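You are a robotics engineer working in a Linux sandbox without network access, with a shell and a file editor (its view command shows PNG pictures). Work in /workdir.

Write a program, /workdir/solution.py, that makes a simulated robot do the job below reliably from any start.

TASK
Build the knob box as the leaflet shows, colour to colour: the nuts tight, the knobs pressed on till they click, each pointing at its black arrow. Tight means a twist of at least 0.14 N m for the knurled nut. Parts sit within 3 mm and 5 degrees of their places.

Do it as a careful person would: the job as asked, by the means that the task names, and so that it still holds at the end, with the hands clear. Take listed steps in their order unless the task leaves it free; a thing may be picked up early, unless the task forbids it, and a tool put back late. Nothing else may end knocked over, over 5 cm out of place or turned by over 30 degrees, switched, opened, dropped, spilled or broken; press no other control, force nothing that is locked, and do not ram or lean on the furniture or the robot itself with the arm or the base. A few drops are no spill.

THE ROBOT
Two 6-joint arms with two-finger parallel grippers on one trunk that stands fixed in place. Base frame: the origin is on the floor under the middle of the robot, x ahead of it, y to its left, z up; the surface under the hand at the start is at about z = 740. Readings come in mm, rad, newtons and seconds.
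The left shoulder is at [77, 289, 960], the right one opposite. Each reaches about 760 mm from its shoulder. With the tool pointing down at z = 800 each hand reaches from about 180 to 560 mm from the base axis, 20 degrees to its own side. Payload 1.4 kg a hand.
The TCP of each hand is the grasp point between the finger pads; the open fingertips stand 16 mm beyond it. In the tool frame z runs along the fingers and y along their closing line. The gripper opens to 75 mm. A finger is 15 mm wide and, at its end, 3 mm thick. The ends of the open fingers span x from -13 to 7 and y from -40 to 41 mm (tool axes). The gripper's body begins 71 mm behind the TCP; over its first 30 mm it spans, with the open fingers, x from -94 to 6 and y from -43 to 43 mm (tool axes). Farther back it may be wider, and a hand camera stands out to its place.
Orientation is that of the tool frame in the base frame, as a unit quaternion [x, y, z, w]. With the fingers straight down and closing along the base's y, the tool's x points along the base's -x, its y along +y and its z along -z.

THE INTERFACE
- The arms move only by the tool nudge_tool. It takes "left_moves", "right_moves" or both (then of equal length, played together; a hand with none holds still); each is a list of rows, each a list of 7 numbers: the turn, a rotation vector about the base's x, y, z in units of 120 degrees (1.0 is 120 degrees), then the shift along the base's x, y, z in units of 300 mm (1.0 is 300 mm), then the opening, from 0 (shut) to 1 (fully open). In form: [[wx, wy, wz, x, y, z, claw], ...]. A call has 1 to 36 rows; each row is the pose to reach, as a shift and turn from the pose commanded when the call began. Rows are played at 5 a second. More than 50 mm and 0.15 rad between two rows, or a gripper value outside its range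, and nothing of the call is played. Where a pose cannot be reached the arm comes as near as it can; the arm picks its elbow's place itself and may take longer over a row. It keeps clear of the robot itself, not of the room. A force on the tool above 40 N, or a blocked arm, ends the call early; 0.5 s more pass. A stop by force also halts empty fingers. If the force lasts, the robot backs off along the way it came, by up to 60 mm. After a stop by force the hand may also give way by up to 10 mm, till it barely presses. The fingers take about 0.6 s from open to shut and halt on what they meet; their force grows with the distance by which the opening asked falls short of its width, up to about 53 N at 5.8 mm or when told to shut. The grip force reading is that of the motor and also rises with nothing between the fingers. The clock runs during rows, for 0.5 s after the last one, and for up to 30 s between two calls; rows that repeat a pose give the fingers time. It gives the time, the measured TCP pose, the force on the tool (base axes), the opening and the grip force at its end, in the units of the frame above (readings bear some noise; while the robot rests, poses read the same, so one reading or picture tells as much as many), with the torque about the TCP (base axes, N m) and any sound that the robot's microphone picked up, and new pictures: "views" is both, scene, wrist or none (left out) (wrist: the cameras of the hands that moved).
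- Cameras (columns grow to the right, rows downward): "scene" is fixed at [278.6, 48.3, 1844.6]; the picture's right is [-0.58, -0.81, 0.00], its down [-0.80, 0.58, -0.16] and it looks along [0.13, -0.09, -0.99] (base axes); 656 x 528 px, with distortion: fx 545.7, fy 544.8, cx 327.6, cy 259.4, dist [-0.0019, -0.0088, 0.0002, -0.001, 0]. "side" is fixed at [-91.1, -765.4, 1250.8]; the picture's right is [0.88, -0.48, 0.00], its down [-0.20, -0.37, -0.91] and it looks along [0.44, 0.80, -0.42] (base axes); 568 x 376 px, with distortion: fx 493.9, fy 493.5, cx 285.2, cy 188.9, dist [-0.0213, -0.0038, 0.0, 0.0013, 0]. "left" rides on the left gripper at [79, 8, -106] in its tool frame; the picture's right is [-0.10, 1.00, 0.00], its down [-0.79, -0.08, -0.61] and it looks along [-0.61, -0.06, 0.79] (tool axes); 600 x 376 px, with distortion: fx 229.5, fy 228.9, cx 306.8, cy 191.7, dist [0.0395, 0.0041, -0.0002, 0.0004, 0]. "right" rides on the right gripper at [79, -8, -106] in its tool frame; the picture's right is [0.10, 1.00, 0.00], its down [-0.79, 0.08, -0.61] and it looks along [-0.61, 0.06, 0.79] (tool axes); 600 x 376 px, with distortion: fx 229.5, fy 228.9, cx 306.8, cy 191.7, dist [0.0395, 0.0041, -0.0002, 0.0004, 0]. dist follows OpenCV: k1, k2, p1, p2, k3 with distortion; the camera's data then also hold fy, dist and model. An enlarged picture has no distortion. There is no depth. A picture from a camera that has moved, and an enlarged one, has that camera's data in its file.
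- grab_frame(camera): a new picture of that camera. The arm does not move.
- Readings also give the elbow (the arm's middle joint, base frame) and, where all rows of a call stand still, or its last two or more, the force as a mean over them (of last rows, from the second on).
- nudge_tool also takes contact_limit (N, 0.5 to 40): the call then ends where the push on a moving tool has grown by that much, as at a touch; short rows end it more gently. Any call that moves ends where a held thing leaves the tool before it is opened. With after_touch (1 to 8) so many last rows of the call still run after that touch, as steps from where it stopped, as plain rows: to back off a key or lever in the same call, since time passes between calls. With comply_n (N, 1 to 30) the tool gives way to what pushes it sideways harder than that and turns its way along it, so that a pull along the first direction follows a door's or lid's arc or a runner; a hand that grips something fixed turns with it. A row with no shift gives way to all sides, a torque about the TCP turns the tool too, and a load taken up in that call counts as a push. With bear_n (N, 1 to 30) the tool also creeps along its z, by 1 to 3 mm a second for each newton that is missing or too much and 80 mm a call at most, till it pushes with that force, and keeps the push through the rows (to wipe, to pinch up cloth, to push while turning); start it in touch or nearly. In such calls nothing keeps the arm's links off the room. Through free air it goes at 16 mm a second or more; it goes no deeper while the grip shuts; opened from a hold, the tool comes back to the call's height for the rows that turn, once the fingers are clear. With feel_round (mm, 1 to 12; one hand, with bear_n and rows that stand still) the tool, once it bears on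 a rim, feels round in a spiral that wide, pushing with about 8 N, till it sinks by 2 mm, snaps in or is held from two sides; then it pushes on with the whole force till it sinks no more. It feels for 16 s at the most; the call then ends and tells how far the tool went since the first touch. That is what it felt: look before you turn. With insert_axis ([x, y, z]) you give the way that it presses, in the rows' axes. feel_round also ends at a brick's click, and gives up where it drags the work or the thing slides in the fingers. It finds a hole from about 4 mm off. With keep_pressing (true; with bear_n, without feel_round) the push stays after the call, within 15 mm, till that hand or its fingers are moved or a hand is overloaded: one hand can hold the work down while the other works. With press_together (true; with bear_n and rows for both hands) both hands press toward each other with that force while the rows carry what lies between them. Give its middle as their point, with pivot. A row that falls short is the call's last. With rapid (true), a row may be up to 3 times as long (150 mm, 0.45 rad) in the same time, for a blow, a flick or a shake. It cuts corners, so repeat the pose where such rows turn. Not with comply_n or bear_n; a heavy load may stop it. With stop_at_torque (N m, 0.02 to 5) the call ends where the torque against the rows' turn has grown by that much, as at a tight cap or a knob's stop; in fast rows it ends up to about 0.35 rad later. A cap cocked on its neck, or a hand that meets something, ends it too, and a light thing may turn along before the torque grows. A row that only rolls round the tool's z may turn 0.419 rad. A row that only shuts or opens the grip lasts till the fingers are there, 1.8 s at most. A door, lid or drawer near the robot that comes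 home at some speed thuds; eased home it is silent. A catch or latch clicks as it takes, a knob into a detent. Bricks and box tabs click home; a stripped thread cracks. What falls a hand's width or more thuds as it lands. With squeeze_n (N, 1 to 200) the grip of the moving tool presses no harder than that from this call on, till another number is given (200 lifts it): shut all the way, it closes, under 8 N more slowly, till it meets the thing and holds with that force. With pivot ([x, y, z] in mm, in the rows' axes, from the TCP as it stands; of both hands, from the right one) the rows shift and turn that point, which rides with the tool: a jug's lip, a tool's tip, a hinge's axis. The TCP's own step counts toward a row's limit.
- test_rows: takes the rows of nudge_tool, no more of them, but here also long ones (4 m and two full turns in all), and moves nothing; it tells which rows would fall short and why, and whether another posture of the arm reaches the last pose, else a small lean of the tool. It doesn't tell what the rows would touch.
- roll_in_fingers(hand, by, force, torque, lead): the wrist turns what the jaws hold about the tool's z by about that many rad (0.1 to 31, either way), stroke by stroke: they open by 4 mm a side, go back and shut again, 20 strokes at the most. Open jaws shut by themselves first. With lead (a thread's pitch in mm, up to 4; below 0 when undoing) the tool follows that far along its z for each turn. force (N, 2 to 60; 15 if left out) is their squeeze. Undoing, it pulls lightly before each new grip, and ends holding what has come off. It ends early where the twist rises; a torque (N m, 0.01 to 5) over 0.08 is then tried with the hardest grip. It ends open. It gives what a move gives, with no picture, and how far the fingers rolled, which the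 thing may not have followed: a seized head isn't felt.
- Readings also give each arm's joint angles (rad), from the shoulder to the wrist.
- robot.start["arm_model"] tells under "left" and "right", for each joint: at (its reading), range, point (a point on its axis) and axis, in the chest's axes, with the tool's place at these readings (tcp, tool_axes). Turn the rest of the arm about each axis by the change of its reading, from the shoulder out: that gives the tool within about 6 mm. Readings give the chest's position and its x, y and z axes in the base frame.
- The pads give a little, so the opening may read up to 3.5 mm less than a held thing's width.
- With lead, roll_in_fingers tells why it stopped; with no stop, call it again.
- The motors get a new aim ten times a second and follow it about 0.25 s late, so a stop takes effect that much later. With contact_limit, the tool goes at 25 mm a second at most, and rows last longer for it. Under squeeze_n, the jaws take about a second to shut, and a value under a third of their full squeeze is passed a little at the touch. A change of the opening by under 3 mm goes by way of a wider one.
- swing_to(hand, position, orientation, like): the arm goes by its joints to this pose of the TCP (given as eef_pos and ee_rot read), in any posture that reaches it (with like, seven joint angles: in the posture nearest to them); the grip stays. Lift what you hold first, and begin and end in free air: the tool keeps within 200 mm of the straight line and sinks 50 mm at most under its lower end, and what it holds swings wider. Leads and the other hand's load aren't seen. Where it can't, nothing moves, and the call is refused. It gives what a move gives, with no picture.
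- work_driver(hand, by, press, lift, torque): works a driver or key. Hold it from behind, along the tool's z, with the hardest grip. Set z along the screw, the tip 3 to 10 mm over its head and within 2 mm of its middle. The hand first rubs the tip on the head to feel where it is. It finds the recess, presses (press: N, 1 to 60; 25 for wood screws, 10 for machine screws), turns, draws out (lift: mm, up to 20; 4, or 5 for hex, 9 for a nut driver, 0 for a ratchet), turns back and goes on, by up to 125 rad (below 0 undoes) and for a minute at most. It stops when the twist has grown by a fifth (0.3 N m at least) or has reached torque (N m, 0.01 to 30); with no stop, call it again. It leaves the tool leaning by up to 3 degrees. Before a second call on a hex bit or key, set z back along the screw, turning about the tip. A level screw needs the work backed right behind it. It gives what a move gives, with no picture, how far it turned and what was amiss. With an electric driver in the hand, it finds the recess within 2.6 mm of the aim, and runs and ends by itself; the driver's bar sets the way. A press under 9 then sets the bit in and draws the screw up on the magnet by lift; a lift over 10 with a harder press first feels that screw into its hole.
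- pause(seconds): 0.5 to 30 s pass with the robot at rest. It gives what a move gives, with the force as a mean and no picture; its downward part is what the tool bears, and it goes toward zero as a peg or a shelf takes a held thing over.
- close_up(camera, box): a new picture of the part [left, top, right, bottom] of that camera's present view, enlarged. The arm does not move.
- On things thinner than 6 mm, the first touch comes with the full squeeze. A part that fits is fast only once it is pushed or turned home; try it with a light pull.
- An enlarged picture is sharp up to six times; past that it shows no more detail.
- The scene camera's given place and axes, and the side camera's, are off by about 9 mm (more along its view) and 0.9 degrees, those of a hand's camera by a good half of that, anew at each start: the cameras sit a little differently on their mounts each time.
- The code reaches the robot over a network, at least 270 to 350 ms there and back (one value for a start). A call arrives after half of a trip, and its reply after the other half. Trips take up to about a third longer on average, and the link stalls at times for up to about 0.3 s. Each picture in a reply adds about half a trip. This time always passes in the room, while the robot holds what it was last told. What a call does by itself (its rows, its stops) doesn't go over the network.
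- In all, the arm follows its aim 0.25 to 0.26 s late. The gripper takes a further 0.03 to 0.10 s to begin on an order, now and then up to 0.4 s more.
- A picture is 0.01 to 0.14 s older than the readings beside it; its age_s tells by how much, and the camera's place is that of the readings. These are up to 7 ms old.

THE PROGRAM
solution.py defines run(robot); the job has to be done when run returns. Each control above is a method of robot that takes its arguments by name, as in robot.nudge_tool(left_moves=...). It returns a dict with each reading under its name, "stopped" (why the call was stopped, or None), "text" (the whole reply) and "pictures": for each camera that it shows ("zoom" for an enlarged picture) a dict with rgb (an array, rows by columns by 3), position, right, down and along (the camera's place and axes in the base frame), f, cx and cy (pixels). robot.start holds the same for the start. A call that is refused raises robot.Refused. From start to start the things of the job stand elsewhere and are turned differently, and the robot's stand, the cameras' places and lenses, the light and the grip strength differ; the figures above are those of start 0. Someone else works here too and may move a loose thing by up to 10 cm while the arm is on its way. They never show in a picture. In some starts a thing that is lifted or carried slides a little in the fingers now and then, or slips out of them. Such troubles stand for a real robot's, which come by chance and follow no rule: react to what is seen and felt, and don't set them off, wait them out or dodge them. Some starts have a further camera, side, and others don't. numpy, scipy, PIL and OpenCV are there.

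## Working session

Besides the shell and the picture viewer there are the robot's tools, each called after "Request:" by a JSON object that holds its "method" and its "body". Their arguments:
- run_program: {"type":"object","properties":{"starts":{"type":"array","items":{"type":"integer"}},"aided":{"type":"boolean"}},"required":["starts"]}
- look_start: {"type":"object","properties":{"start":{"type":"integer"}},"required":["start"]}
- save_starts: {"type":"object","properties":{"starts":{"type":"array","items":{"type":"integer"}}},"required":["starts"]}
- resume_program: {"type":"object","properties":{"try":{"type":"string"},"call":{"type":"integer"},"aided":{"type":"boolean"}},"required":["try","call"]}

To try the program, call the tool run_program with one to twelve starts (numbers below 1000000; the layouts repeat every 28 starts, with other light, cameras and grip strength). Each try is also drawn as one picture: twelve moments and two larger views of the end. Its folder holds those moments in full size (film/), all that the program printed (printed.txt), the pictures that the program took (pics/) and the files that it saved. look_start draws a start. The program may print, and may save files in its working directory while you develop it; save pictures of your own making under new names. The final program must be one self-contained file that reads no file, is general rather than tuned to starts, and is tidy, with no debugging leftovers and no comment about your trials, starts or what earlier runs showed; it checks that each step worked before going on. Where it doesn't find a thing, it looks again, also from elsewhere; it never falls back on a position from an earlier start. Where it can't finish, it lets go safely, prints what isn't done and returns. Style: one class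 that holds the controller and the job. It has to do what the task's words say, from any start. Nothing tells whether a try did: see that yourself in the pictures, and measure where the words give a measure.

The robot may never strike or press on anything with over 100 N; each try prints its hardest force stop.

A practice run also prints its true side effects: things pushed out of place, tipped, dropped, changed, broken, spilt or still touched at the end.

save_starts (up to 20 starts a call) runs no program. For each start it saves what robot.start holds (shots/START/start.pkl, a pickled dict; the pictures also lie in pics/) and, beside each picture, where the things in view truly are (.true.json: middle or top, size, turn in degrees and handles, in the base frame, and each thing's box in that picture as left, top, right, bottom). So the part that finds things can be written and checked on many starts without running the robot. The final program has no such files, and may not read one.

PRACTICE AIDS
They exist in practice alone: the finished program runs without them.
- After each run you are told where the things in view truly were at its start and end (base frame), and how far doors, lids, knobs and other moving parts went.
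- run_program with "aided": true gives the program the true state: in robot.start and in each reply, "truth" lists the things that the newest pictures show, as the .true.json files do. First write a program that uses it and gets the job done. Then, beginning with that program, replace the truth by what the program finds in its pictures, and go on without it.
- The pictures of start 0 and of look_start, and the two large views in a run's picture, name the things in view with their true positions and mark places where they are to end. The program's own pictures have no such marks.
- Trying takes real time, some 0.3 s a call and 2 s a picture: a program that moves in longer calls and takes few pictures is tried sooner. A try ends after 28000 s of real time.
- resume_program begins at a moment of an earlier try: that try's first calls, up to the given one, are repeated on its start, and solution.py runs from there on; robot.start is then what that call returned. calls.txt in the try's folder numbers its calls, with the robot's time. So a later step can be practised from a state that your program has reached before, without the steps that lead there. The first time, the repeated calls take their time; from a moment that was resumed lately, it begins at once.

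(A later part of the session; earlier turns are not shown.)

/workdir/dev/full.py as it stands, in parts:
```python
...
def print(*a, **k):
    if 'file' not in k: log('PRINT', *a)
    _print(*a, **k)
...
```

```bash
cd /workdir && cat mk && ls dev && cat dev/harness.py 2>/dev/null | cut -c1-240; cat dev/short.py | cut -c1-240; grep -n "TIGHT" -B3 src/b_shapes.py src/e_kin.py src/d_find.py src/c_fit.py | head -30; grep -iE "tight|twist" runs/034_start92/log.txt | head -20 | cut -c1-200
```

```text
#!/bin/sh
# [DROPS="'red pot',"] [SEED=n] [EXTRA=file] mk [STOP tag] [RESUME state file]
printf "STOP = '%s'\nRESUME = '/workdir/%s'\nDROPS = [%s]\nSEED = %s\nCAP = %s\n" "$1" "$2" "$DROPS" "${SEED:-0}" "${CAP:-6000}" > dev/conf.py
./build.sh dev/harness.py dev/conf.py dev/full.py $EXTRA
common.py
conf.py
dbg.py
e1.py
e2.py
e3.py
e4.py
e5.py
full.py
harness.py
hook.py
kin.py
shapes0.py
short.py
steer.py
tip.py
x1.py
x2.py
x3.py
x4.py
x5.py
x6.py
x7.py
x8.py
x9.py
y1.py


# ------------------------------------------------------------ dev harness
import pickle, time, os, sys, traceback
np.set_printoptions(precision=1, suppress=True, linewidth=200)
cv2.setNumThreads(1)
LOG = open('log.txt', 'w')
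DEV = Record(calls=0, t=0, truth={}, depth=0, n=0, t0=time.time(), texts=set(), last=None, quiet=False, all={})
def log(*a): print(f'[{DEV.calls} {DEV.t:.0f}]' + ' ' * DEV.depth, *a, file=LOG, flush=True)
def P6(T): return f'{T[:3,3]} yaw{yaw_of(T)/DEG:.1f} tilt{tilt_of(T)/DEG:.1f}'
def G6(a, b): return gap(a, b) / [1, 1, 1, DEG, DEG, DEG]
class Spy:
    def __init__(s, robot):
        s._r = robot; s.start = robot.start; s.Refused = robot.Refused
        s.take(robot.start)
    def take(s, r):
        DEV.t = r.get('t', DEV.t)
        if r.get('truth'): DEV.truth = r['truth']; DEV.all.update({(t['name'], tuple(t['centre'])): t for t in r['truth'] if kind_of(t)})
        DEV.last = r
    def __getattr__(s, name):
        def call(**k):
            if time.time() - DEV.t0 > globals().get('CAP', 1e9): raise TimeoutError('cap')
            try: r = getattr(s._r, name)(**k)
            except s.Refused as e:
                log('REFUSED', name, e); DEV.calls += 1; raise
            DEV.calls += 1; s.take(r)
            if name in ('close_up', 'grab_frame'):
                for l in r['text'].split('\n'):
                    if any(w in l for w in ('sound', 'click', 'crack', 'thud', 'heard')): log('SOUND', l[:200])
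            else:
                notes = [l for l in r['text'].split('\n') if l and not l.startswith(('left_', 'right_', 't:', 'chest', 'left joints', 'right joints', 'truth', 'stops so'))]
                if notes: log('NOTE', name, str(notes)[:500])
            return r
        return call
def overlay(view, form, T, covers, name):
    im = view.rgb.copy()
    e = edges_from(form, apply(inv(T), view.camera[:3, 3])); Pts = apply(T, e[:, :3])
    for u in project(view, Pts[in_sight(view, Pts, [(form, T), *covers])]):
        cv2.circle(im, (int(u[0] * 8), int(u[1] * 8)), 6, (255, 0, 255), -1, cv2.LINE_AA, 3)
    os.makedirs('ov', exist_ok=True); cv2.imwrite(f'ov/{name}.jpg', im[..., ::-1])
_find = find
def find(view, form, guesses, search, covers=(), *a, **k):
    t = time.process_time(); r = _find(view, form, guesses, search, covers, *a, **k); DEV.n += 1
    name = f'{DEV.calls:04d}_{DEV.n:03d}'
    if DEV.quiet: return r
    b = DEV.b; who = {id(p.form): p.name for p in [b.board, *b.parts]}
    log(f'find {name} {who.get(id(form))} s{r.score:.2f} m{r.match:.2f} n{r.count} t{r.tint:.2f} d', G6(r.pose, guesses[0]), P6(r.pose), f'{time.process_time()-t:.1f}s')
    overlay(view, form, r.pose, covers, name)
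    pickle.dump(dict(png=cv2.imencode('.png', view.rgb)[1], camera=view.camera, f=view.f, centre=view.centre, hidden=None if view.hidden is None else cv2.imencode('.png', view.hidden)[1],
        who=who.get(id(form)), guesses=guesses, search=search, covers=[(who.get(id(f)), T) for f, T in covers], a=a, k=k, built=[p.name for p in b.parts[1:] if p.built], pose=r.pose, score=r.score, match=r.match, truth=DEV.truth), open(f'ov
    return r
def trace(name, after=None, quiet=False):
    f = getattr(KnobBoxBuilder, name)
    def g(self, *a, **k):
        args = ' '.join(x.name if hasattr(x, 'name') else f'{x:.4g}' if isinstance(x, (int, float)) else '' for x in a)
        if not quiet: log(name, args)
        DEV.depth += 1
        try: r = f(self, *a, **k)
        except RuntimeError as e:
            if not getattr(e, 'told', 0): log('ERR', name, e); e.told = 1
            raise
        finally: DEV.depth -= 1
        if after: after(self, r, *a, **k)
        return r
    g.__name__ = name; setattr(KnobBoxBuilder, name, g)
def save_state(b, tag):
    d = {k: v for k, v in vars(b).items() if k not in ('robot', 'grasps')}
    pickle.dump((d, DEV.calls), open(f'state_{DEV.calls}.pkl', 'wb')); log('STATE', tag, f'real {time.time()-DEV.t0:.0f}s cpu {time.process_time():.0f}s')
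def load_state(robot, path):
    b = DEV.b = KnobBoxBuilder.__new__(KnobBoxBuilder); d, DEV.calls = pickle.load(open(path, 'rb'))
    vars(b).update(d); b.robot = Spy(robot)
    for p in b.parts:
        f = globals()[p.kind + '_form']; p.form = f(p.colour) if p.kind in ('pot', 'knob') else f()
        vars(p).setdefault('placed', p.built); vars(p).setdefault('last', None)
        p.seat = b.part_of(p.kind, p.form, p.colour).seat
    for p in b.parts[1:]:
        if p.built: b.add_to_box(p)
    for arm in b.arms: vars(arm).setdefault('strain', 0)
    log('resumed at t', robot.start.get('t'))
    return b
trace('calibrate', lambda b, r, *a: log('CAL', [norm(np.reshape(b.misses_of(e), (-1, 6)), axis=1) for e in b.eyes], P6(b.board.pose)), True)
trace('plan', lambda b, r, part, *a: log('plan', part.name, r.arm.name, 'lean', r.grasp.lean, 'w', r.grasp.width, 'final', r.final, P6(r.goal)), True)
trace('travel', lambda b, r, arm, goal, *a: log('travel', arm.name, goal[:3, 3], 'miss', G6(goal, arm.tool)), True)
trace('grip', lambda b, r, arm, *a, **k: log('grip', arm.name, a, arm.width, 'F', arm.force), True)
_lower = KnobBoxBuilder.lower
def lower(self, arm, goal, *a, **k):
    DEV.goal = goal; DEV.steps = [str(G6(arm.tool, goal)[:3])]
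    try: return _lower(self, arm, goal, *a, **k)
    finally:
        log('lower', ' '.join(DEV.steps), 'rot', G6(goal, arm.tool)[3:]); DEV.goal = None
KnobBoxBuilder.lower = lower; DEV.goal = None
trace('nudge', lambda b, r, arm, *a: DEV.steps.append('(%.1f %.1f z%.1f F%.0f)' % (*G6(arm.tool, DEV.goal)[:3], arm.force[2])) if DEV.goal is not None else 0, True)
for _n in ('pick', 'put_down', 'fit_in', 'calibrate', 'tighten', 'press', 'wiggle'): trace(_n)
trace('twist', lambda b, r, arm, nut, a0, a1, h, **k: log('twist %.0f %.0f' % (a0 / DEG, a1 / DEG), r, G6(arm.tool, b.wrench(nut, a1, 0))[:3], 'h %.1f' % h, arm.width, 'F', arm.force, 'T', arm.torque[2]), True)
trace('settle', lambda b, r, arm, goal: log('settle', G6(arm.tool, goal)), True)
trace('sits_right', lambda b, r, eye, part, *a: log('SEAT', part.name, r, G6(part.pose, b.seat_of(part)), true_seat(part)), True)
def true_seat(part):
    c = [t for t in DEV.truth if kind_of(t) == 'case']; ts = [t for t in DEV.truth if kind_of(t) == part.kind]
    if not c or not ts: return ''
    S = truth_poses(dict(c[0], tilt=0))[0] @ shift(*part.seat); t = min(ts, key=lambda t: norm(t['centre'] - S[:3, 3]))
    return f"TRUE {G6(truth_poses(dict(t, tilt=0))[0], S)[[0, 1, 2, 5]]} tilt {t['tilt']}"
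def kind_of(t):
    n = t['name']
    return 'board' if 'board' in n else 'case' if 'case' in n else 'panel' if 'panel' in n else 'pot' if 'potent' in n else 'nut' if 'nut' in n else 'knob' if n.endswith('knob') else None
def truth_poses(t):
    mid = {'board': [0, 0, 8.5], 'case': [0, 0, 11.5], 'panel': [0, 0, 1.5], 'pot': [0, -4.5, 20], 'nut': [0, 0, 4], 'knob': [0, 0, 9]}[kind_of(t)]
    out = []
    for a in (np.arange(0, 360, 15) * DEG if t['tilt'] else [0]):
        z = np.array([np.sin(t['tilt'] * DEG) * np.cos(a), np.sin(t['tilt'] * DEG) * np.sin(a), np.cos(t['tilt'] * DEG)])
        for R in ([swing(Z, z) @ rot(Z * t['yaw'] * DEG)] if t['tilt'] < 60 else [swing(Z, z) @ rot(Z * b) for b in np.arange(12) * 30 * DEG]):
            out.append(pose(R, np.array(t['centre']) - R @ mid))
    return out
def tell_truth(*kinds):
    for t in DEV.truth:
        if kind_of(t) in kinds and (kind_of(t) in ('case', 'panel') or norm(np.array(t['centre']) - DEV.b.case.pose[:3, 3]) < 110): log('TRUE', {k: v for k, v in t.items() if k not in ('box', 'size')})
trace('line_up', lambda b, r, arm, *a: log('line_up', G6(arm.tool, r)), True)
_init = KnobBoxBuilder.__init__
def init(self, robot):
    _init(self, robot); self.dev_done = ['tighten %s nut' % c for c in COLOURS[1:]]
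KnobBoxBuilder.__init__ = init
src/b_shapes.py-24-HARDEST = 200
src/b_shapes.py-25-# The twist (N m) that has to be read on a nut: the 0.14 that are asked for,
src/b_shapes.py-26-# with the wrist's friction and the reading's noise on top.
src/b_shapes.py:27:TIGHT = 0.3
[352 650] STEP tighten red nut
[352 650] tighten red nut
[372 672] tighten red nut
[421 751]  twist 168 -62 False [-1.7 -2.2  2.4] h 3.9 19.2 F [ 1.6 -3.6  0.4] T 0.12
[424 761]  twist -62 168 False [1.  2.2 4.7] h 4.9 30.3 F [-0.4  0.2 -0.2] T -0.02
[428 771]  twist 168 -62 False [-1.9 -1.9  4.6] h 3.4 19.6 F [-0.5  0.3  3. ] T 0.07
[431 781]  twist -62 168 False [0.9 2.2 4. ] h 4.4 29.6 F [ 1.4 -0.4 -1.1] T -0.04
[435 792]  twist 168 -62 False [-1.4 -1.3  4. ] h 3.5 19.6 F [-0.6 -1.6  4.4] T 0.06
[438 802]  twist -62 168 False [1.  2.5 4.4] h 4.5 29.6 F [ 1.7 -0.4 -0.5] T -0.02
[442 812]  twist 168 -62 False [-0.3 -1.4  4.2] h 3.5 19.2 F [ 0.1 -1.8  3.2] T 0.0
[445 822]  twist -62 168 False [0.3 2.8 4.3] h 4.5 30.3 F [ 2.2 -0.8 -1.7] T -0.02
[449 833]  twist 168 -62 False [-0.9 -1.9  4.1] h 3.4 19.6 F [ 0.8 -1.7  3.5] T 0.06
[452 843]  twist -62 168 False [1.  2.2 4.6] h 4.4 29.6 F [ 1.3 -0.6 -0.9] T -0.03
[457 854]  twist 168 -62 False [-1.  -1.4  5.3] h 3.8 19.2 F [ 0.4 -0.7  2.8] T 0.04
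[460 865]  twist -62 168 False [1.3 2.6 4.6] h 4.8 30.3 F [ 1.4  0.4 -0.9] T -0.04
[464 876]  twist 168 -62 False [-0.9 -1.5  5.2] h 3.8 19.6 F [ 2.2 -2.1  1.9] T 0.06
[467 886]  twist -62 168 False [0.9 2.6 4.6] h 4.8 29.6 F [ 1.  -0.5  0. ] T -0.04
[471 896]  twist 168 -62 False [-0.7 -1.5  5.1] h 3.9 19.6 F [-0.3 -1.3  4.3] T 0.02
[474 906]  twist -62 168 False [1.3 2.7 4.7] h 4.9 29.6 F [ 2.  -1.  -0.9] T 0.0
[478 916]  twist 168 -62 False [-1.4 -1.1  4.4] h 3.4 19.2 F [ 0.5 -1.7  2.1] T 0.1
```

```bash
cd /workdir && cat src/g_survey.py
```

```text
    # ------------------------------------------------------------- survey

    def grounded(self, part, frame, camera):
        """The pose, moved along the line of sight to where the part rests."""
        sight = frame[:3, 3] - camera[:3, 3]
        for _ in range(2 * (self.board.pose is not None)):
            hover = self.hover_of(part, frame)
            frame = shift(*sight * -hover / sight[2]) @ frame
        return frame

    def find_board(self):
        """Finds the board under the panel, and so levels the scene camera."""
        self.survey([self.panel])
        if self.panel.pose is None:
            raise RuntimeError('the panel is not found')
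        mark = Record(pose=levelled(self.panel.pose) @ shift(*-RAILS, 0))
        mark.pose[2, 3], mark.given = TABLE, mark.pose
        found = find(self.zoom(self.scene, np.array([0, 0, 1, 1])),
                     self.board.form, self.scattered(mark, 10, 1, 30), 120,
                     slack=(30, 0.03))
        if found.score < 0.4:
            raise RuntimeError('the board is not found')
        self.marks.append(mark)
        self.add_sighting(self.scene, mark, found)
        self.adjust()
        mark.form, mark.name, self.board = self.board.form, 'board', mark

    def search_large(self, eye, plan, wanted):
        for row in colour_rows(plan):
            if not missing(wanted):
                return
            view = self.shoot(eye, apply(row, self.panel.form.skin), 25)
            found, part = max(((find(view, part.form, [
                row @ turn(Z * yaw * DEG) @ turn(X * tilt * DEG)
                @ shift(*-part.form.middle) for yaw in np.arange(-9, 10, 1.5)
                for tilt in tilts], 25, slack=(30, 0.1)), part)
                for part, tilts in ((self.case, [0]),
                                    (self.panel, range(-45, 46, 15)))
                if part is self.case or not part.built),
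                key=lambda pair: merit(pair[0]))
            if is_good(found) and part.pose is None:
                part.pose = self.grounded(part, found.pose, view.camera)
                if self.case.pose is None and self.covers_case(part.pose):
                    self.case.pose = self.case.last

    def covers_case(self, frame):
        """Whether the panel in that pose lies on the case as last seen."""
        return self.case.last is not None and is_near(frame, self.case.last, 70, 45)

    def identify(self, view, point, parts, sure):
        """Gives the best fit of any of these small parts near a point, and
        claims it if its merit is sure enough."""
        if not self.panel.built and self.room_round(point[None]) < 6:
            # The marks in the empty pockets pass for nuts and knobs.
            parts = [part for part in parts if part.kind == 'pot']
        disc = project(view, point + self.random.normal(0, 11, (900, 3)))
        sorts = {p.kind if p.kind == 'nut' else p.name: p for p in parts
                 if p.kind == 'nut'
                 or sample(paint_map(view, p.colour), disc).mean() > 0.003}
        tried = [(Record(score=0, match=0), None)]
        for upright in (True, False):
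            tried += [(find_part(view, p, lying_at(p, point, upright), 18,
                                 self.covers(p, point)), p)
                      for p in sorts.values()]
            # From straight above, a pot's top passes for a nut or a knob.
            found, part = max(tried, key=lambda t: (
                merit(t[0]) > 1.3 and t[1].kind == 'pot', merit(t[0])))
            if merit(found) > SURE + 0.15:
                break
        view.slopes, view.paints = {}, {}
        found.part, found.point = part, point
        if is_good(found):
            found.pose = self.grounded(part, found.pose, view.camera)
            if merit(found) > sure:
                self.claim(part, found.pose)
        return found

    def is_vacant(self, point, margin):
        """Whether no small part is known to be at a point."""
        return self.room_round(point[None], [self.case, self.panel]) > margin and all(
            norm(point[:2] - self.seat_of(pot)[:2, 3]) > 12
            for pot in self.pots if pot.built and self.case.pose is not None)

    def claim(self, part, frame):
        if self.is_vacant(apply(frame, part.form.middle), 3):
            part.pose = frame

    def search_small(self, eye, plan, wanted):
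        """Enlarges the spots of the plan. Gives the fits, the best first."""
        points = [point for point in spots(plan) if self.is_vacant(point, 6)
                  and apply(inv(self.board.pose), point)[1] < 135]
        views, finds = [], []
        for point in sorted(points[:len(missing(wanted)) + 20],
                            key=lambda point: self.room_round(point[None]) < 6):
            if missing(wanted) and self.is_vacant(point, 6):
                views.append(next(
                    (v for v in views if in_sight(v, point + CROSS, []).all()),
                    None) or self.shoot(eye, point + CROSS, 10))
                finds.append(self.identify(views[-1], point, missing(wanted), SURE))
        return sorted(finds, key=merit, reverse=True)

    def inspect(self, leads, wanted, finds):
        """Takes a hand's camera to the best of the unsure fits, and adds what
        it sees there to the finds."""
        leads = [lead.point for lead in leads
                 if merit(lead) > 0.9 and self.is_vacant(lead.point, 6)
                 and abs(apply(inv(self.board.pose), lead.point)[0]) < 450
                 and all(norm(lead.point - f.point) > 15 for f in finds)]
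        for point in leads[:len(missing(wanted)) + 2]:
            arm = self.arms[int(point[1] < 0)]
            postures = self.vantages(arm, point, (200, 260))
            if missing(wanted) and len(postures) and self.is_vacant(point, 6):
                tools = forward(arm.chain, postures)
                slants = unit((tools @ arm.mount)[:, :3, 3] - point)[:, 2]
                self.park(self.other(arm))
                self.travel(arm, tools[np.argmin(
                    np.abs(slants - 0.87) + np.abs(postures[:, 5]) / 10)], OPEN)
                finds.append(self.identify(self.shoot(arm, point + CROSS, 20),
                                           point, missing(wanted), SURE - 0.15))

    def survey(self, wanted):
        """Finds loose parts anew. What the scene camera misses is sought
        with the arms elsewhere, and with the hands' cameras."""
        for part in wanted:
            if part.pose is not None:
                part.pose, part.last = None, part.pose
        small, finds = list(filter(is_small, wanted)), []
        for outward, eye in [(0, self.scene), (-180, self.scene),
                             *product((-180, 0), self.arms)]:
            if not missing(wanted):
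                break
            self.park_both(outward)
            plan = plan_of([self.zoom(eye, np.r_[x, y, x + 0.52, y + 0.52])
                            for x, y in product((0, 0.48), repeat=2)])
            self.search_large(eye, plan, [p for p in wanted if not is_small(p)])
            if missing(small):
                self.inspect(self.search_small(eye, plan, small), small, finds)
        for found in sorted(filter(is_good, finds), key=merit, reverse=True):
            for part in missing(small):
                if merit(found) + found.tint > 1.4 and (
                        part is found.part
                        or part.kind == found.part.kind == 'nut'):
                    self.claim(part, found.pose)
```

```bash
cd /workdir && python3 - <<'E'
import glob,re,numpy as np
free=[];fin=[]
for f in sorted(glob.glob('runs/034_*/log.txt')):
    last=None
    for l in open(f):
        m=re.search(r'twist (-?\d+) (-?\d+) (\w+).* T (-?[\d.]+)',l)
        if m:
            a,b=int(m[1]),int(m[2]);T=float(m[4])
            if a-b>60 and m[3]=='False': free.append(T)
            if a>b: last=T
        if 'STEP' in l and last is not None: fin.append(last);last=None
free=np.array(free);fin=np.array(fin)
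print(len(free),free.mean(),free.std(),np.percentile(free,[50,95,99,100]))
print(len(fin),fin.min(),np.median(fin),fin.max())
E
cat dev/full.py | cut -c1-260; cat dev/short.py
```

```text
428 0.05371495327102804 0.04623672389143472 [0.05   0.1    0.2873 0.38  ]
48 0.32 0.53 0.7
for _n in ('site_case', 'relocate', 'withdraw', 'watch'): trace(_n)
trace('survey', lambda b, r, *a: log('SURVEY', '; '.join(f'{p.name} ' + ('NONE' if p.pose is None else '%.0f %.0f y%.0f t%.0f' % (*p.pose[:2, 3], yaw_of(p.pose) / DEG, tilt_of(p.pose) / DEG)) for p in a[0])))
_attempt = KnobBoxBuilder.attempt
def attempt(self, step, *a):
    tag = step.__name__ + ' ' + ' '.join(x.name for x in a if hasattr(x, 'name'))
    done = vars(self).setdefault('dev_done', [])
    if tag in done: return True
    if STOP and any(STOP in d for d in done) and 'withdraw' not in tag: return True
    log('STEP', tag); r = _attempt(self, step, *a)
    if r and 'withdraw' not in tag:
        done.append(tag)
        if DEV.last.get('left_eef_pos') is None or 1: self.note(self.robot.pause(seconds=0.5))
        save_state(self, tag)
    return r
KnobBoxBuilder.attempt = attempt
_print = print
def print(*a, **k):
    if 'file' not in k: log('PRINT', *a)
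    _print(*a, **k)
_survey = KnobBoxBuilder.survey
def survey(self, wanted):
    DEV.quiet = True; DEV.all = {}; c = DEV.calls
    try: _survey(self, wanted)
    finally: DEV.quiet = False
    out = []
    for t in DEV.all.values():
        ps = [p for p in wanted if p.kind == kind_of(t) and (p.kind == 'nut' or t['name'].startswith(p.colour))]
        if not ps or kind_of(t) == 'nut' and self.case.pose is not None and any(n.built and norm(self.seat_of(n)[:2, 3] - t['centre'][:2]) < 12 for n in self.nuts): continue
        e = lambda p: 999 if p.pose is None else norm(apply(p.pose, {'pot': [0, -4.5, 20]}.get(p.kind, p.form.middle)) - t['centre'])
        p = min(ps, key=e)
        if e(p) > 16 or abs(tilt_of(p.pose) / DEG - t['tilt']) > 20: out.append(f"BAD {t['name']} {t['centre']} t{t['tilt']} off {e(p):.0f}" + ('' if p.pose is None else f' t{tilt_of(p.pose) / DEG:.0f}'))
        elif t['tilt'] > 10: out.append(f"ok {p.name} {t['centre']} t{t['tilt']}")
    log('CHECK', DEV.calls - c, 'calls', '; '.join(out))
KnobBoxBuilder.survey = survey
def packed(view): return dict(png=cv2.imencode('.png', view.rgb)[1], camera=view.camera, f=view.f, centre=view.centre, hidden=None if view.hidden is None else cv2.imencode('.png', view.hidden)[1])
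_zoom = KnobBoxBuilder.zoom
def zoom(self, eye, box):
    v = _zoom(self, eye, box)
    if DEV.quiet:
        os.makedirs('sv', exist_ok=True); pickle.dump(dict(packed(v), eye=eye.name, box=box, truth=DEV.last.get('truth')), open(f'sv/{DEV.calls:04d}.pkl', 'wb'))
    return v
KnobBoxBuilder.zoom = zoom
class Dropper:
    """Lets the listed parts fall once, somewhere on their way."""
    def __init__(s, robot): s._r = robot; s.rng = np.random.default_rng(int(abs(robot.start['left_eef_pos'][0]) * 10) + SEED); s.left = list(DROPS)
    def __getattr__(s, name): return getattr(s._r, name)
    def nudge_tool(s, **k):
        arm = DEV.b.arms['right_moves' in k]; key = arm.name + '_moves'; rows = k[key]
        if not (arm.load and arm.load.name in s.left and not 40 < arm.width < 54 and len(rows) > 9 and DEV.travelling): return s._r.nudge_tool(**k)
        s.left.remove(arm.load.name); n = s.rng.integers(4, len(rows) - 1)
        rows = [list(r) for r in rows[:n + 4]]
        for r in rows[n:]: r[6] = min((arm.width + 6) / 75, 1)
        s._r.nudge_tool(**{key: rows}); r = dict(s._r.nudge_tool(**{key: [[0] * 7]}))
        log('DROPPED', arm.load.name, 'row', n, 'of', len(k[key]), r[arm.name + '_eef_pos']); r['stopped'] = 'dropped'; return r
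_travel = KnobBoxBuilder.travel
def travel(self, *a):
    DEV.travelling = True
    try: return _travel(self, *a)
    finally: DEV.travelling = False
KnobBoxBuilder.travel = travel; DEV.travelling = False
def run(robot):
    try:
        if robot.start.get('t', 0) > 1:
            b = load_state(robot, RESUME)
        else: b = DEV.b = KnobBoxBuilder(Spy(robot))
        b.robot = Dropper(b.robot); b.build()
    except Exception: log(traceback.format_exc())
    log('END')
_init = KnobBoxBuilder.__init__
def init(self, robot):
    _init(self, robot); self.dev_done = ['tighten %s nut' % c for c in COLOURS[1:]]
KnobBoxBuilder.__init__ = init
```

```bash
cd /workdir && CAP=3600 DROPS="'panel'," ./mk "mount panel"
```

```text
2233 solution.py
```

Request:
{"method": "run_program", "body": {"starts": [113,114,115,118,120,122,123,124], "aided": true}}

```text
start 113: the program ran to its end; ended at 624 s after 335 calls; force stops 0; side effects: none; picture: runs/036_start113/film.png
truly, at the start (base frame, mm): knob box case middle [411.0, 58.0, 761.0], turned 84.0 degrees; red potentiometer middle [395.0, 426.0, 764.0], turned 32.0 degrees; yellow potentiometer middle [622.0, 294.0, 769.0], turned -49.0 degrees; green potentiometer middle [621.0, 128.0, 769.0], turned 48.0 degrees; blue potentiometer middle [507.0, 390.0, 769.0], turned 36.0 degrees; front panel middle [543.0, 65.0, 758.0], turned -90.0 degrees; knurled nut middle [418.0, 313.0, 753.0], turned -170.0 degrees; red knob middle [502.0, -143.0, 758.0], turned -141.0 degrees; knurled nut middle [549.0, 294.0, 753.0], turned -101.0 degrees; yellow knob middle [336.0, -75.0, 749.0], turned 81.0 degrees; knurled nut middle [353.0, -187.0, 744.0], turned -73.0 degrees; green knob middle [452.0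, -195.0, 758.0], turned 34.0 degrees; knurled nut middle [490.0, -265.0, 753.0], turned -90.0 degrees; blue knob middle [503.0, -97.0, 758.0], turned -110.0 degrees; knob project board middle [555.0, 65.0, 748.0], turned -90.0 degrees
truly, at the end (base frame, mm): knob box case middle [353.0, -2.0, 752.0], turned -90.0 degrees; red potentiometer middle [352.0, 82.0, 768.0], turned -90.0 degrees; yellow potentiometer middle [352.0, 26.0, 768.0], turned -90.0 degrees; green potentiometer middle [351.0, -30.0, 768.0], turned -91.0 degrees; blue potentiometer middle [351.0, -86.0, 768.0], turned -90.0 degrees; front panel middle [352.0, -1.0, 765.0], turned -91.0 degrees; knurled nut middle [418.0, 313.0, 753.0], turned -170.0 degrees; red knob middle [502.0, -143.0, 758.0], turned -141.0 degrees; knurled nut middle [549.0, 294.0, 753.0], turned -101.0 degrees; yellow knob middle [324.0, -241.0, 749.0], turned 59.0 degrees; knurled nut middle [353.0, -187.0, 744.0], turned -73.0 degrees; green knob middle [452.0, -195.0, 758.0], turned 34.0 degrees; knurled nut middle [490.0, -265.0, 753.0], turned -90.0 degrees; blue knob middle [503.0, -98.0, 758.0], turned -109.0 degrees; blue wiping cloth middle [525.0, -438.0, 754.0], its own corners [[651.0, -549.0, 741.0], [653.0, -358.0, 741.0], [401.0, -347.0, 741.0], [395.0, -505.0, 741.0]], 45% lying open
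Mishap: dropped
The box is built.

start 114: the program ran to its end; ended at 591 s after 314 calls; force stops 0; side effects: none; picture: runs/036_start114/film.png
truly, at the start (base frame, mm): knob box case middle [402.0, 72.0, 756.0], turned -165.0 degrees; red potentiometer middle [393.0, 167.0, 760.0], turned -124.0 degrees; yellow potentiometer middle [474.0, 481.0, 760.0], turned 141.0 degrees; green potentiometer middle [328.0, 237.0, 760.0], turned -156.0 degrees; blue potentiometer middle [656.0, 217.0, 769.0], turned 118.0 degrees; front panel middle [593.0, 115.0, 758.0], turned -90.0 degrees; knurled nut middle [472.0, 395.0, 753.0], turned 22.0 degrees; red knob middle [574.0, -107.0, 758.0], turned -76.0 degrees; knurled nut middle [537.0, 336.0, 753.0], turned -41.0 degrees; yellow knob middle [516.0, -46.0, 758.0], turned 171.0 degrees; knurled nut middle [444.0, -154.0, 751.0], turned 87.0 degrees; green knob middle [317.0, -27.0, 749.0], turned 64.0 degrees; knurled nut middle [553.0, -163.0, 753.0], turned -90.0 degrees; blue knob middle [593.0, -49.0, 758.0], turned 22.0 degrees; blue wiping cloth middle [575.0, -388.0, 754.0], its own corners [[701.0, -499.0, 741.0], [703.0, -308.0, 741.0], [451.0, -297.0, 741.0], [445.0, -456.0, 741.0]], 45% lying open; knob project board middle [605.0, 115.0, 748.0], turned -90.0 degrees
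truly, at the end (base frame, mm): knob box case middle [332.0, -2.0, 752.0], turned -91.0 degrees; red potentiometer middle [331.0, 83.0, 768.0], turned -90.0 degrees; yellow potentiometer middle [330.0, 27.0, 768.0], turned -90.0 degrees; green potentiometer middle [330.0, -29.0, 768.0], turned -90.0 degrees; blue potentiometer middle [329.0, -85.0, 768.0], turned -90.0 degrees; front panel middle [331.0, -2.0, 765.0], turned -91.0 degrees; knurled nut middle [472.0, 395.0, 753.0], turned 22.0 degrees; red knob middle [574.0, -107.0, 758.0], turned -76.0 degrees; knurled nut middle [537.0, 336.0, 753.0], turned -41.0 degrees; yellow knob middle [516.0, -46.0, 758.0], turned 171.0 degrees; knurled nut middle [444.0, -154.0, 751.0], turned 87.0 degrees; green knob middle [282.0, 202.0, 749.0], turned 91.0 degrees; knurled nut middle [553.0, -163.0, 753.0], turned -90.0 degrees; blue knob middle [593.0, -49.0, 758.0], turned 22.0 degrees; blue wiping cloth middle [575.0, -388.0, 754.0], its own corners [[701.0, -499.0, 741.0], [703.0, -308.0, 741.0], [451.0, -297.0, 741.0], [445.0, -456.0, 741.0]], 45% lying open
Mishap: dropped
The box is built.

start 115: the program ran to its end; ended at 519 s after 287 calls; force stops 0; side effects: none; picture: runs/036_start115/film.png
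truly, at the start (base frame, mm): knob box case middle [342.0, -25.0, 752.0], turned -90.0 degrees; red potentiometer middle [642.0, 73.0, 769.0], turned -60.0 degrees; yellow potentiometer middle [593.0, 223.0, 769.0], turned -163.0 degrees; green potentiometer middle [391.0, 209.0, 765.0], turned 110.0 degrees; blue potentiometer middle [602.0, 280.0, 769.0], turned 44.0 degrees; front panel middle [543.0, -35.0, 758.0], turned -90.0 degrees; knurled nut middle [450.0, 208.0, 753.0], turned 33.0 degrees; red knob middle [524.0, -288.0, 758.0], turned -121.0 degrees; knurled nut middle [526.0, 294.0, 753.0], turned 37.0 degrees; yellow knob middle [313.0, -181.0, 749.0], turned -134.0 degrees; knurled nut middle [466.0, -325.0, 753.0], turned 87.0 degrees; green knob middle [394.0, -214.0, 753.0], turned 95.0 degrees; knurled nut middle [519.0, -352.0, 753.0], turned 59.0 degrees; blue knob middle [503.0, -197.0, 758.0], turned -110.0 degrees; knob project board middle [555.0, -35.0, 748.0], turned -90.0 degrees
truly, at the end (base frame, mm): knob box case middle [341.0, -25.0, 752.0], turned -90.0 degrees; red potentiometer middle [339.0, 59.0, 768.0], turned -90.0 degrees; yellow potentiometer middle [339.0, 3.0, 768.0], turned -90.0 degrees; green potentiometer middle [340.0, -53.0, 768.0], turned -90.0 degrees; blue potentiometer middle [341.0, -109.0, 768.0], turned -91.0 degrees; front panel middle [335.0, -34.0, 783.0], turned -90.0 degrees; knurled nut middle [450.0, 208.0, 753.0], turned 33.0 degrees; red knob middle [524.0, -288.0, 758.0], turned -121.0 degrees; knurled nut middle [526.0, 294.0, 753.0], turned 37.0 degrees; yellow knob middle [313.0, -181.0, 749.0], turned -134.0 degrees; knurled nut middle [466.0, -325.0, 753.0], turned 87.0 degrees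; green knob middle [394.0, -214.0, 753.0], turned 95.0 degrees; knurled nut middle [519.0, -352.0, 753.0], turned 59.0 degrees; blue knob middle [503.0, -197.0, 758.0], turned -110.0 degrees; blue wiping cloth middle [525.0, -538.0, 754.0], its own corners [[651.0, -649.0, 741.0], [653.0, -458.0, 741.0], [401.0, -447.0, 741.0], [395.0, -606.0, 741.0]], 45% lying open
Mishap: dropped
Mishap: no hand can get at the panel
Mishap: no hand can get at the panel
Mishap: no hand can get at the panel
Mishap: no hand can get at the panel
Mishap: no hand can get at the panel
Not done: fitting the panel, fitting the red nut, fitting the yellow nut, fitting the green nut, fitting the blue nut, fitting the red knob, fitting the yellow knob, fitting the green knob, fitting the blue knob

start 118: the program ran to its end; ended at 783 s after 371 calls; force stops 0; side effects: none; picture: runs/036_start118/film.png
truly, at the start (base frame, mm): knob box case middle [412.0, -1.0, 756.0], turned 66.0 degrees; red potentiometer middle [281.0, 209.0, 760.0], turned -5.0 degrees; yellow potentiometer middle [371.0, 173.0, 760.0], turned -54.0 degrees; green potentiometer middle [528.0, -100.0, 769.0], turned -109.0 degrees; blue potentiometer middle [517.0, 360.0, 769.0], turned 143.0 degrees; front panel middle [593.0, 15.0, 758.0], turned -90.0 degrees; knurled nut middle [460.0, 262.0, 753.0], turned -145.0 degrees; red knob middle [541.0, -278.0, 758.0], turned -84.0 degrees; knurled nut middle [525.0, 270.0, 753.0], turned 3.0 degrees; yellow knob middle [479.0, -150.0, 758.0], turned -44.0 degrees; knurled nut middle [422.0, -305.0, 744.0], turned 144.0 degrees; green knob middle [374.0, -151.0, 749.0], turned 147.0 degrees; knurled nut middle [562.0, -320.0, 753.0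], turned 149.0 degrees; blue knob middle [528.0, -147.0, 758.0], turned 48.0 degrees; blue wiping cloth middle [575.0, -488.0, 754.0], its own corners [[701.0, -599.0, 741.0], [703.0, -408.0, 741.0], [451.0, -397.0, 741.0], [445.0, -556.0, 741.0]], 45% lying open
truly, at the end (base frame, mm): knob box case middle [344.0, 0.0, 752.0], turned -89.0 degrees; red potentiometer middle [342.0, 85.0, 768.0], turned -87.0 degrees; yellow potentiometer middle [343.0, 29.0, 768.0], turned -87.0 degrees; green potentiometer middle [343.0, -27.0, 768.0], turned -87.0 degrees; blue potentiometer middle [344.0, -83.0, 768.0], turned -88.0 degrees; front panel middle [344.0, 1.0, 765.0], turned -89.0 degrees; knurled nut middle [460.0, 262.0, 753.0], turned -145.0 degrees; red knob middle [541.0, -278.0, 758.0], turned -84.0 degrees; knurled nut middle [525.0, 270.0, 753.0], turned 3.0 degrees; yellow knob middle [479.0, -150.0, 758.0], turned -44.0 degrees; knurled nut middle [422.0, -305.0, 744.0], turned 144.0 degrees; green knob middle [333.0, -220.0, 749.0], turned -179.0 degrees; knurled nut middle [562.0, -320.0, 753.0], turned 149.0 degrees; blue knob middle [528.0, -147.0, 758.0], turned 48.0 degrees; blue wiping cloth middle [575.0, -488.0, 754.0], its own corners [[701.0, -599.0, 741.0], [703.0, -408.0, 741.0], [451.0, -397.0, 741.0], [445.0, -556.0, 741.0]], 45% lying open
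Mishap: stopped in row 13 (left hand): the held thing left the tool; the commanded pose is now the measured one
Mishap: dropped
The box is built.

start 120: the program ran to its end; ended at 828 s after 433 calls; force stops 0; side effects: none; picture: runs/036_start120/film.png
truly, at the start (base frame, mm): knob box case middle [413.0, 31.0, 757.0], turned -17.0 degrees; red potentiometer middle [625.0, 128.0, 769.0], turned 47.0 degrees; yellow potentiometer middle [439.0, 322.0, 763.0], turned -52.0 degrees; green potentiometer middle [693.0, -118.0, 769.0], turned -42.0 degrees; blue potentiometer middle [378.0, 152.0, 760.0], turned -142.0 degrees; front panel middle [593.0, -35.0, 758.0], turned -90.0 degrees; knurled nut middle [477.0, 265.0, 753.0], turned 92.0 degrees; red knob middle [593.0, -248.0, 758.0], turned -43.0 degrees; knurled nut middle [603.0, 304.0, 753.0], turned 162.0 degrees; yellow knob middle [507.0, -152.0, 758.0], turned 0.0 degrees; knurled nut middle [446.0, -321.0, 748.0], turned 160.0 degrees; green knob middle [485.0, -246.0, 758.0], turned 53.0 degrees; knurled nut middle [596.0, -369.0, 753.0], turned 175.0 degrees; blue knob middle [553.0, -197.0, 758.0], turned -110.0 degrees; blue wiping cloth middle [575.0, -538.0, 754.0], its own corners [[701.0, -649.0, 741.0], [703.0, -458.0, 741.0], [451.0, -447.0, 741.0], [445.0, -606.0, 741.0]], 45% lying open
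truly, at the end (base frame, mm): knob box case middle [345.0, 4.0, 752.0], turned -90.0 degrees; red potentiometer middle [344.0, 87.0, 768.0], turned -90.0 degrees; yellow potentiometer middle [343.0, 31.0, 768.0], turned -90.0 degrees; green potentiometer middle [343.0, -25.0, 768.0], turned -90.0 degrees; blue potentiometer middle [343.0, -81.0, 768.0], turned -90.0 degrees; front panel middle [345.0, 3.0, 765.0], turned -90.0 degrees; knurled nut middle [477.0, 265.0, 753.0], turned 92.0 degrees; red knob middle [593.0, -248.0, 758.0], turned -43.0 degrees; knurled nut middle [603.0, 304.0, 753.0], turned 162.0 degrees; yellow knob middle [507.0, -152.0, 758.0], turned 0.0 degrees; knurled nut middle [446.0, -321.0, 748.0], turned 160.0 degrees; green knob middle [485.0, -246.0, 758.0], turned 53.0 degrees; knurled nut middle [596.0, -369.0, 753.0], turned 175.0 degrees; blue knob middle [553.0, -197.0, 758.0], turned -110.0 degrees
Mishap: the case is not where it was
Mishap: the panel looks different each time
Mishap: dropped
The box is built.

start 122: the program ran to its end; ended at 560 s after 302 calls; force stops 0; side effects: none; picture: runs/036_start122/film.png
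truly, at the start (base frame, mm): knob box case middle [366.0, -58.0, 757.0], turned -130.0 degrees; red potentiometer middle [546.0, 371.0, 760.0], turned -18.0 degrees; yellow potentiometer middle [430.0, 134.0, 769.0], turned -6.0 degrees; green potentiometer middle [330.0, 142.0, 760.0], turned 39.0 degrees; blue potentiometer middle [430.0, 246.0, 769.0], turned 93.0 degrees; front panel middle [543.0, -37.0, 758.0], turned -90.0 degrees; knurled nut middle [233.0, 199.0, 744.0], turned 17.0 degrees; red knob middle [577.0, -229.0, 758.0], turned -139.0 degrees; knurled nut middle [480.0, 258.0, 753.0], turned 93.0 degrees; yellow knob middle [446.0, -198.0, 758.0], turned -140.0 degrees; knurled nut middle [447.0, -379.0, 753.0], turned -136.0 degrees; green knob middle [449.0, -274.0, 758.0], turned 6.0 degrees; knurled nut middle [520.0, -361.0, 753.0], turned 77.0 degrees; blue knob middle [504.0, -199.0, 758.0], turned -110.0 degrees; blue wiping cloth middle [525.0, -538.0, 754.0], its own corners [[651.0, -649.0, 741.0], [653.0, -458.0, 741.0], [401.0, -447.0, 741.0], [395.0, -606.0, 741.0]], 45% lying open
truly, at the end (base frame, mm): knob box case middle [343.0, 3.0, 752.0], turned -90.0 degrees; red potentiometer middle [340.0, 88.0, 768.0], turned -90.0 degrees; yellow potentiometer middle [341.0, 32.0, 768.0], turned -88.0 degrees; green potentiometer middle [342.0, -24.0, 768.0], turned -89.0 degrees; blue potentiometer middle [343.0, -80.0, 768.0], turned -89.0 degrees; front panel middle [343.0, 4.0, 765.0], turned -89.0 degrees; knurled nut middle [233.0, 199.0, 744.0], turned 17.0 degrees; red knob middle [577.0, -229.0, 758.0], turned -139.0 degrees; knurled nut middle [480.0, 258.0, 753.0], turned 93.0 degrees; yellow knob middle [446.0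, -198.0, 758.0], turned -140.0 degrees; knurled nut middle [447.0, -379.0, 753.0], turned -136.0 degrees; green knob middle [449.0, -274.0, 758.0], turned 6.0 degrees; knurled nut middle [520.0, -361.0, 753.0], turned 77.0 degrees; blue knob middle [504.0, -199.0, 758.0], turned -110.0 degrees; blue wiping cloth middle [525.0, -538.0, 754.0], its own corners [[651.0, -649.0, 741.0], [653.0, -458.0, 741.0], [401.0, -447.0, 741.0], [395.0, -606.0, 741.0]], 45% lying open
Mishap: dropped
The box is built.

start 123: the program ran to its end; ended at 654 s after 344 calls; force stops 0; side effects: none; picture: runs/036_start123/film.png
truly, at the start (base frame, mm): knob box case middle [405.0, 50.0, 756.0], turned 158.0 degrees; red potentiometer middle [634.0, 344.0, 769.0], turned 64.0 degrees; yellow potentiometer middle [484.0, 378.0, 765.0], turned 128.0 degrees; green potentiometer middle [492.0, -45.0, 769.0], turned -88.0 degrees; blue potentiometer middle [694.0, 137.0, 769.0], turned -101.0 degrees; front panel middle [593.0, 15.0, 758.0], turned -90.0 degrees; knurled nut middle [465.0, 302.0, 753.0], turned 8.0 degrees; red knob middle [595.0, -172.0, 758.0], turned -163.0 degrees; knurled nut middle [625.0, 276.0, 753.0], turned 0.0 degrees; yellow knob middle [446.0, -124.0, 754.0], turned -14.0 degrees; knurled nut middle [352.0, -238.0, 744.0], turned -179.0 degrees; green knob middle [432.0, -224.0, 752.0], turned 98.0 degrees; knurled nut middle [534.0, -291.0, 753.0], turned -31.0 degrees; blue knob middle [553.0, -147.0, 758.0], turned -110.0 degrees; knob project board middle [605.0, 15.0, 748.0], turned -90.0 degrees; blue wiping cloth middle [575.0, -488.0, 754.0], its own corners [[701.0, -599.0, 741.0], [703.0, -408.0, 741.0], [451.0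, -397.0, 741.0], [445.0, -556.0, 741.0]], 45% lying open
truly, at the end (base frame, mm): knob box case middle [335.0, 0.0, 752.0], turned -90.0 degrees; red potentiometer middle [333.0, 83.0, 768.0], turned -90.0 degrees; yellow potentiometer middle [334.0, 27.0, 768.0], turned -89.0 degrees; green potentiometer middle [334.0, -29.0, 768.0], turned -90.0 degrees; blue potentiometer middle [335.0, -85.0, 768.0], turned -90.0 degrees; front panel middle [336.0, -1.0, 765.0], turned -90.0 degrees; knurled nut middle [465.0, 302.0, 753.0], turned 8.0 degrees; red knob middle [595.0, -172.0, 758.0], turned -163.0 degrees; knurled nut middle [625.0, 276.0, 753.0], turned 0.0 degrees; yellow knob middle [446.0, -124.0, 754.0], turned -14.0 degrees; knurled nut middle [352.0, -238.0, 744.0], turned -179.0 degrees; green knob middle [432.0, -224.0, 752.0], turned 98.0 degrees; knurled nut middle [534.0, -291.0, 753.0], turned -31.0 degrees; blue knob middle [553.0, -147.0, 758.0], turned -110.0 degrees
Mishap: dropped
The box is built.

start 124: the program ran to its end; ended at 657 s after 356 calls; force stops 0; side effects: none; picture: runs/036_start124/film.png
truly, at the start (base frame, mm): knob box case middle [450.0, 15.0, 761.0], turned -90.0 degrees; red potentiometer middle [343.0, 132.0, 760.0], turned 156.0 degrees; yellow potentiometer middle [641.0, -45.0, 769.0], turned 140.0 degrees; green potentiometer middle [557.0, 399.0, 760.0], turned 14.0 degrees; blue potentiometer middle [606.0, 67.0, 769.0], turned 21.0 degrees; front panel middle [543.0, 15.0, 758.0], turned -90.0 degrees; knurled nut middle [329.0, 225.0, 744.0], turned 64.0 degrees; red knob middle [557.0, -183.0, 758.0], turned 115.0 degrees; knurled nut middle [501.0, 424.0, 744.0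], turned 161.0 degrees; yellow knob middle [367.0, -137.0, 749.0], turned -93.0 degrees; knurled nut middle [413.0, -230.0, 753.0], turned -102.0 degrees; green knob middle [266.0, -110.0, 749.0], turned 179.0 degrees; knurled nut middle [549.0, -250.0, 753.0], turned -104.0 degrees; blue knob middle [503.0, -147.0, 758.0], turned -110.0 degrees; blue wiping cloth middle [525.0, -488.0, 754.0], its own corners [[651.0, -599.0, 741.0], [653.0, -408.0, 741.0], [401.0, -397.0, 741.0], [395.0, -556.0, 741.0]], 45% lying open; knob project board middle [555.0, 15.0, 748.0], turned -90.0 degrees
truly, at the end (base frame, mm): knob box case middle [344.0, 3.0, 752.0], turned -90.0 degrees; red potentiometer middle [343.0, 88.0, 768.0], turned -90.0 degrees; yellow potentiometer middle [343.0, 31.0, 768.0], turned -89.0 degrees; green potentiometer middle [342.0, -25.0, 768.0], turned -91.0 degrees; blue potentiometer middle [342.0, -81.0, 768.0], turned -90.0 degrees; front panel middle [344.0, 4.0, 765.0], turned -90.0 degrees; knurled nut middle [329.0, 225.0, 744.0], turned 64.0 degrees; red knob middle [557.0, -183.0, 758.0], turned 115.0 degrees; knurled nut middle [501.0, 424.0, 744.0], turned 161.0 degrees; yellow knob middle [335.0, -220.0, 749.0], turned -119.0 degrees; knurled nut middle [413.0, -230.0, 753.0], turned -102.0 degrees; green knob middle [266.0, -110.0, 749.0], turned 179.0 degrees; knurled nut middle [549.0, -250.0, 753.0], turned -104.0 degrees; blue knob middle [503.0, -147.0, 758.0], turned -110.0 degrees; blue wiping cloth middle [525.0, -488.0, 754.0], its own corners [[651.0, -599.0, 741.0], [653.0, -408.0, 741.0], [401.0, -397.0, 741.0], [395.0, -556.0, 741.0]], 45% lying open
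Mishap: dropped
Mishap: the fingers shut to 0.0 mm on the panel
The box is built.
```

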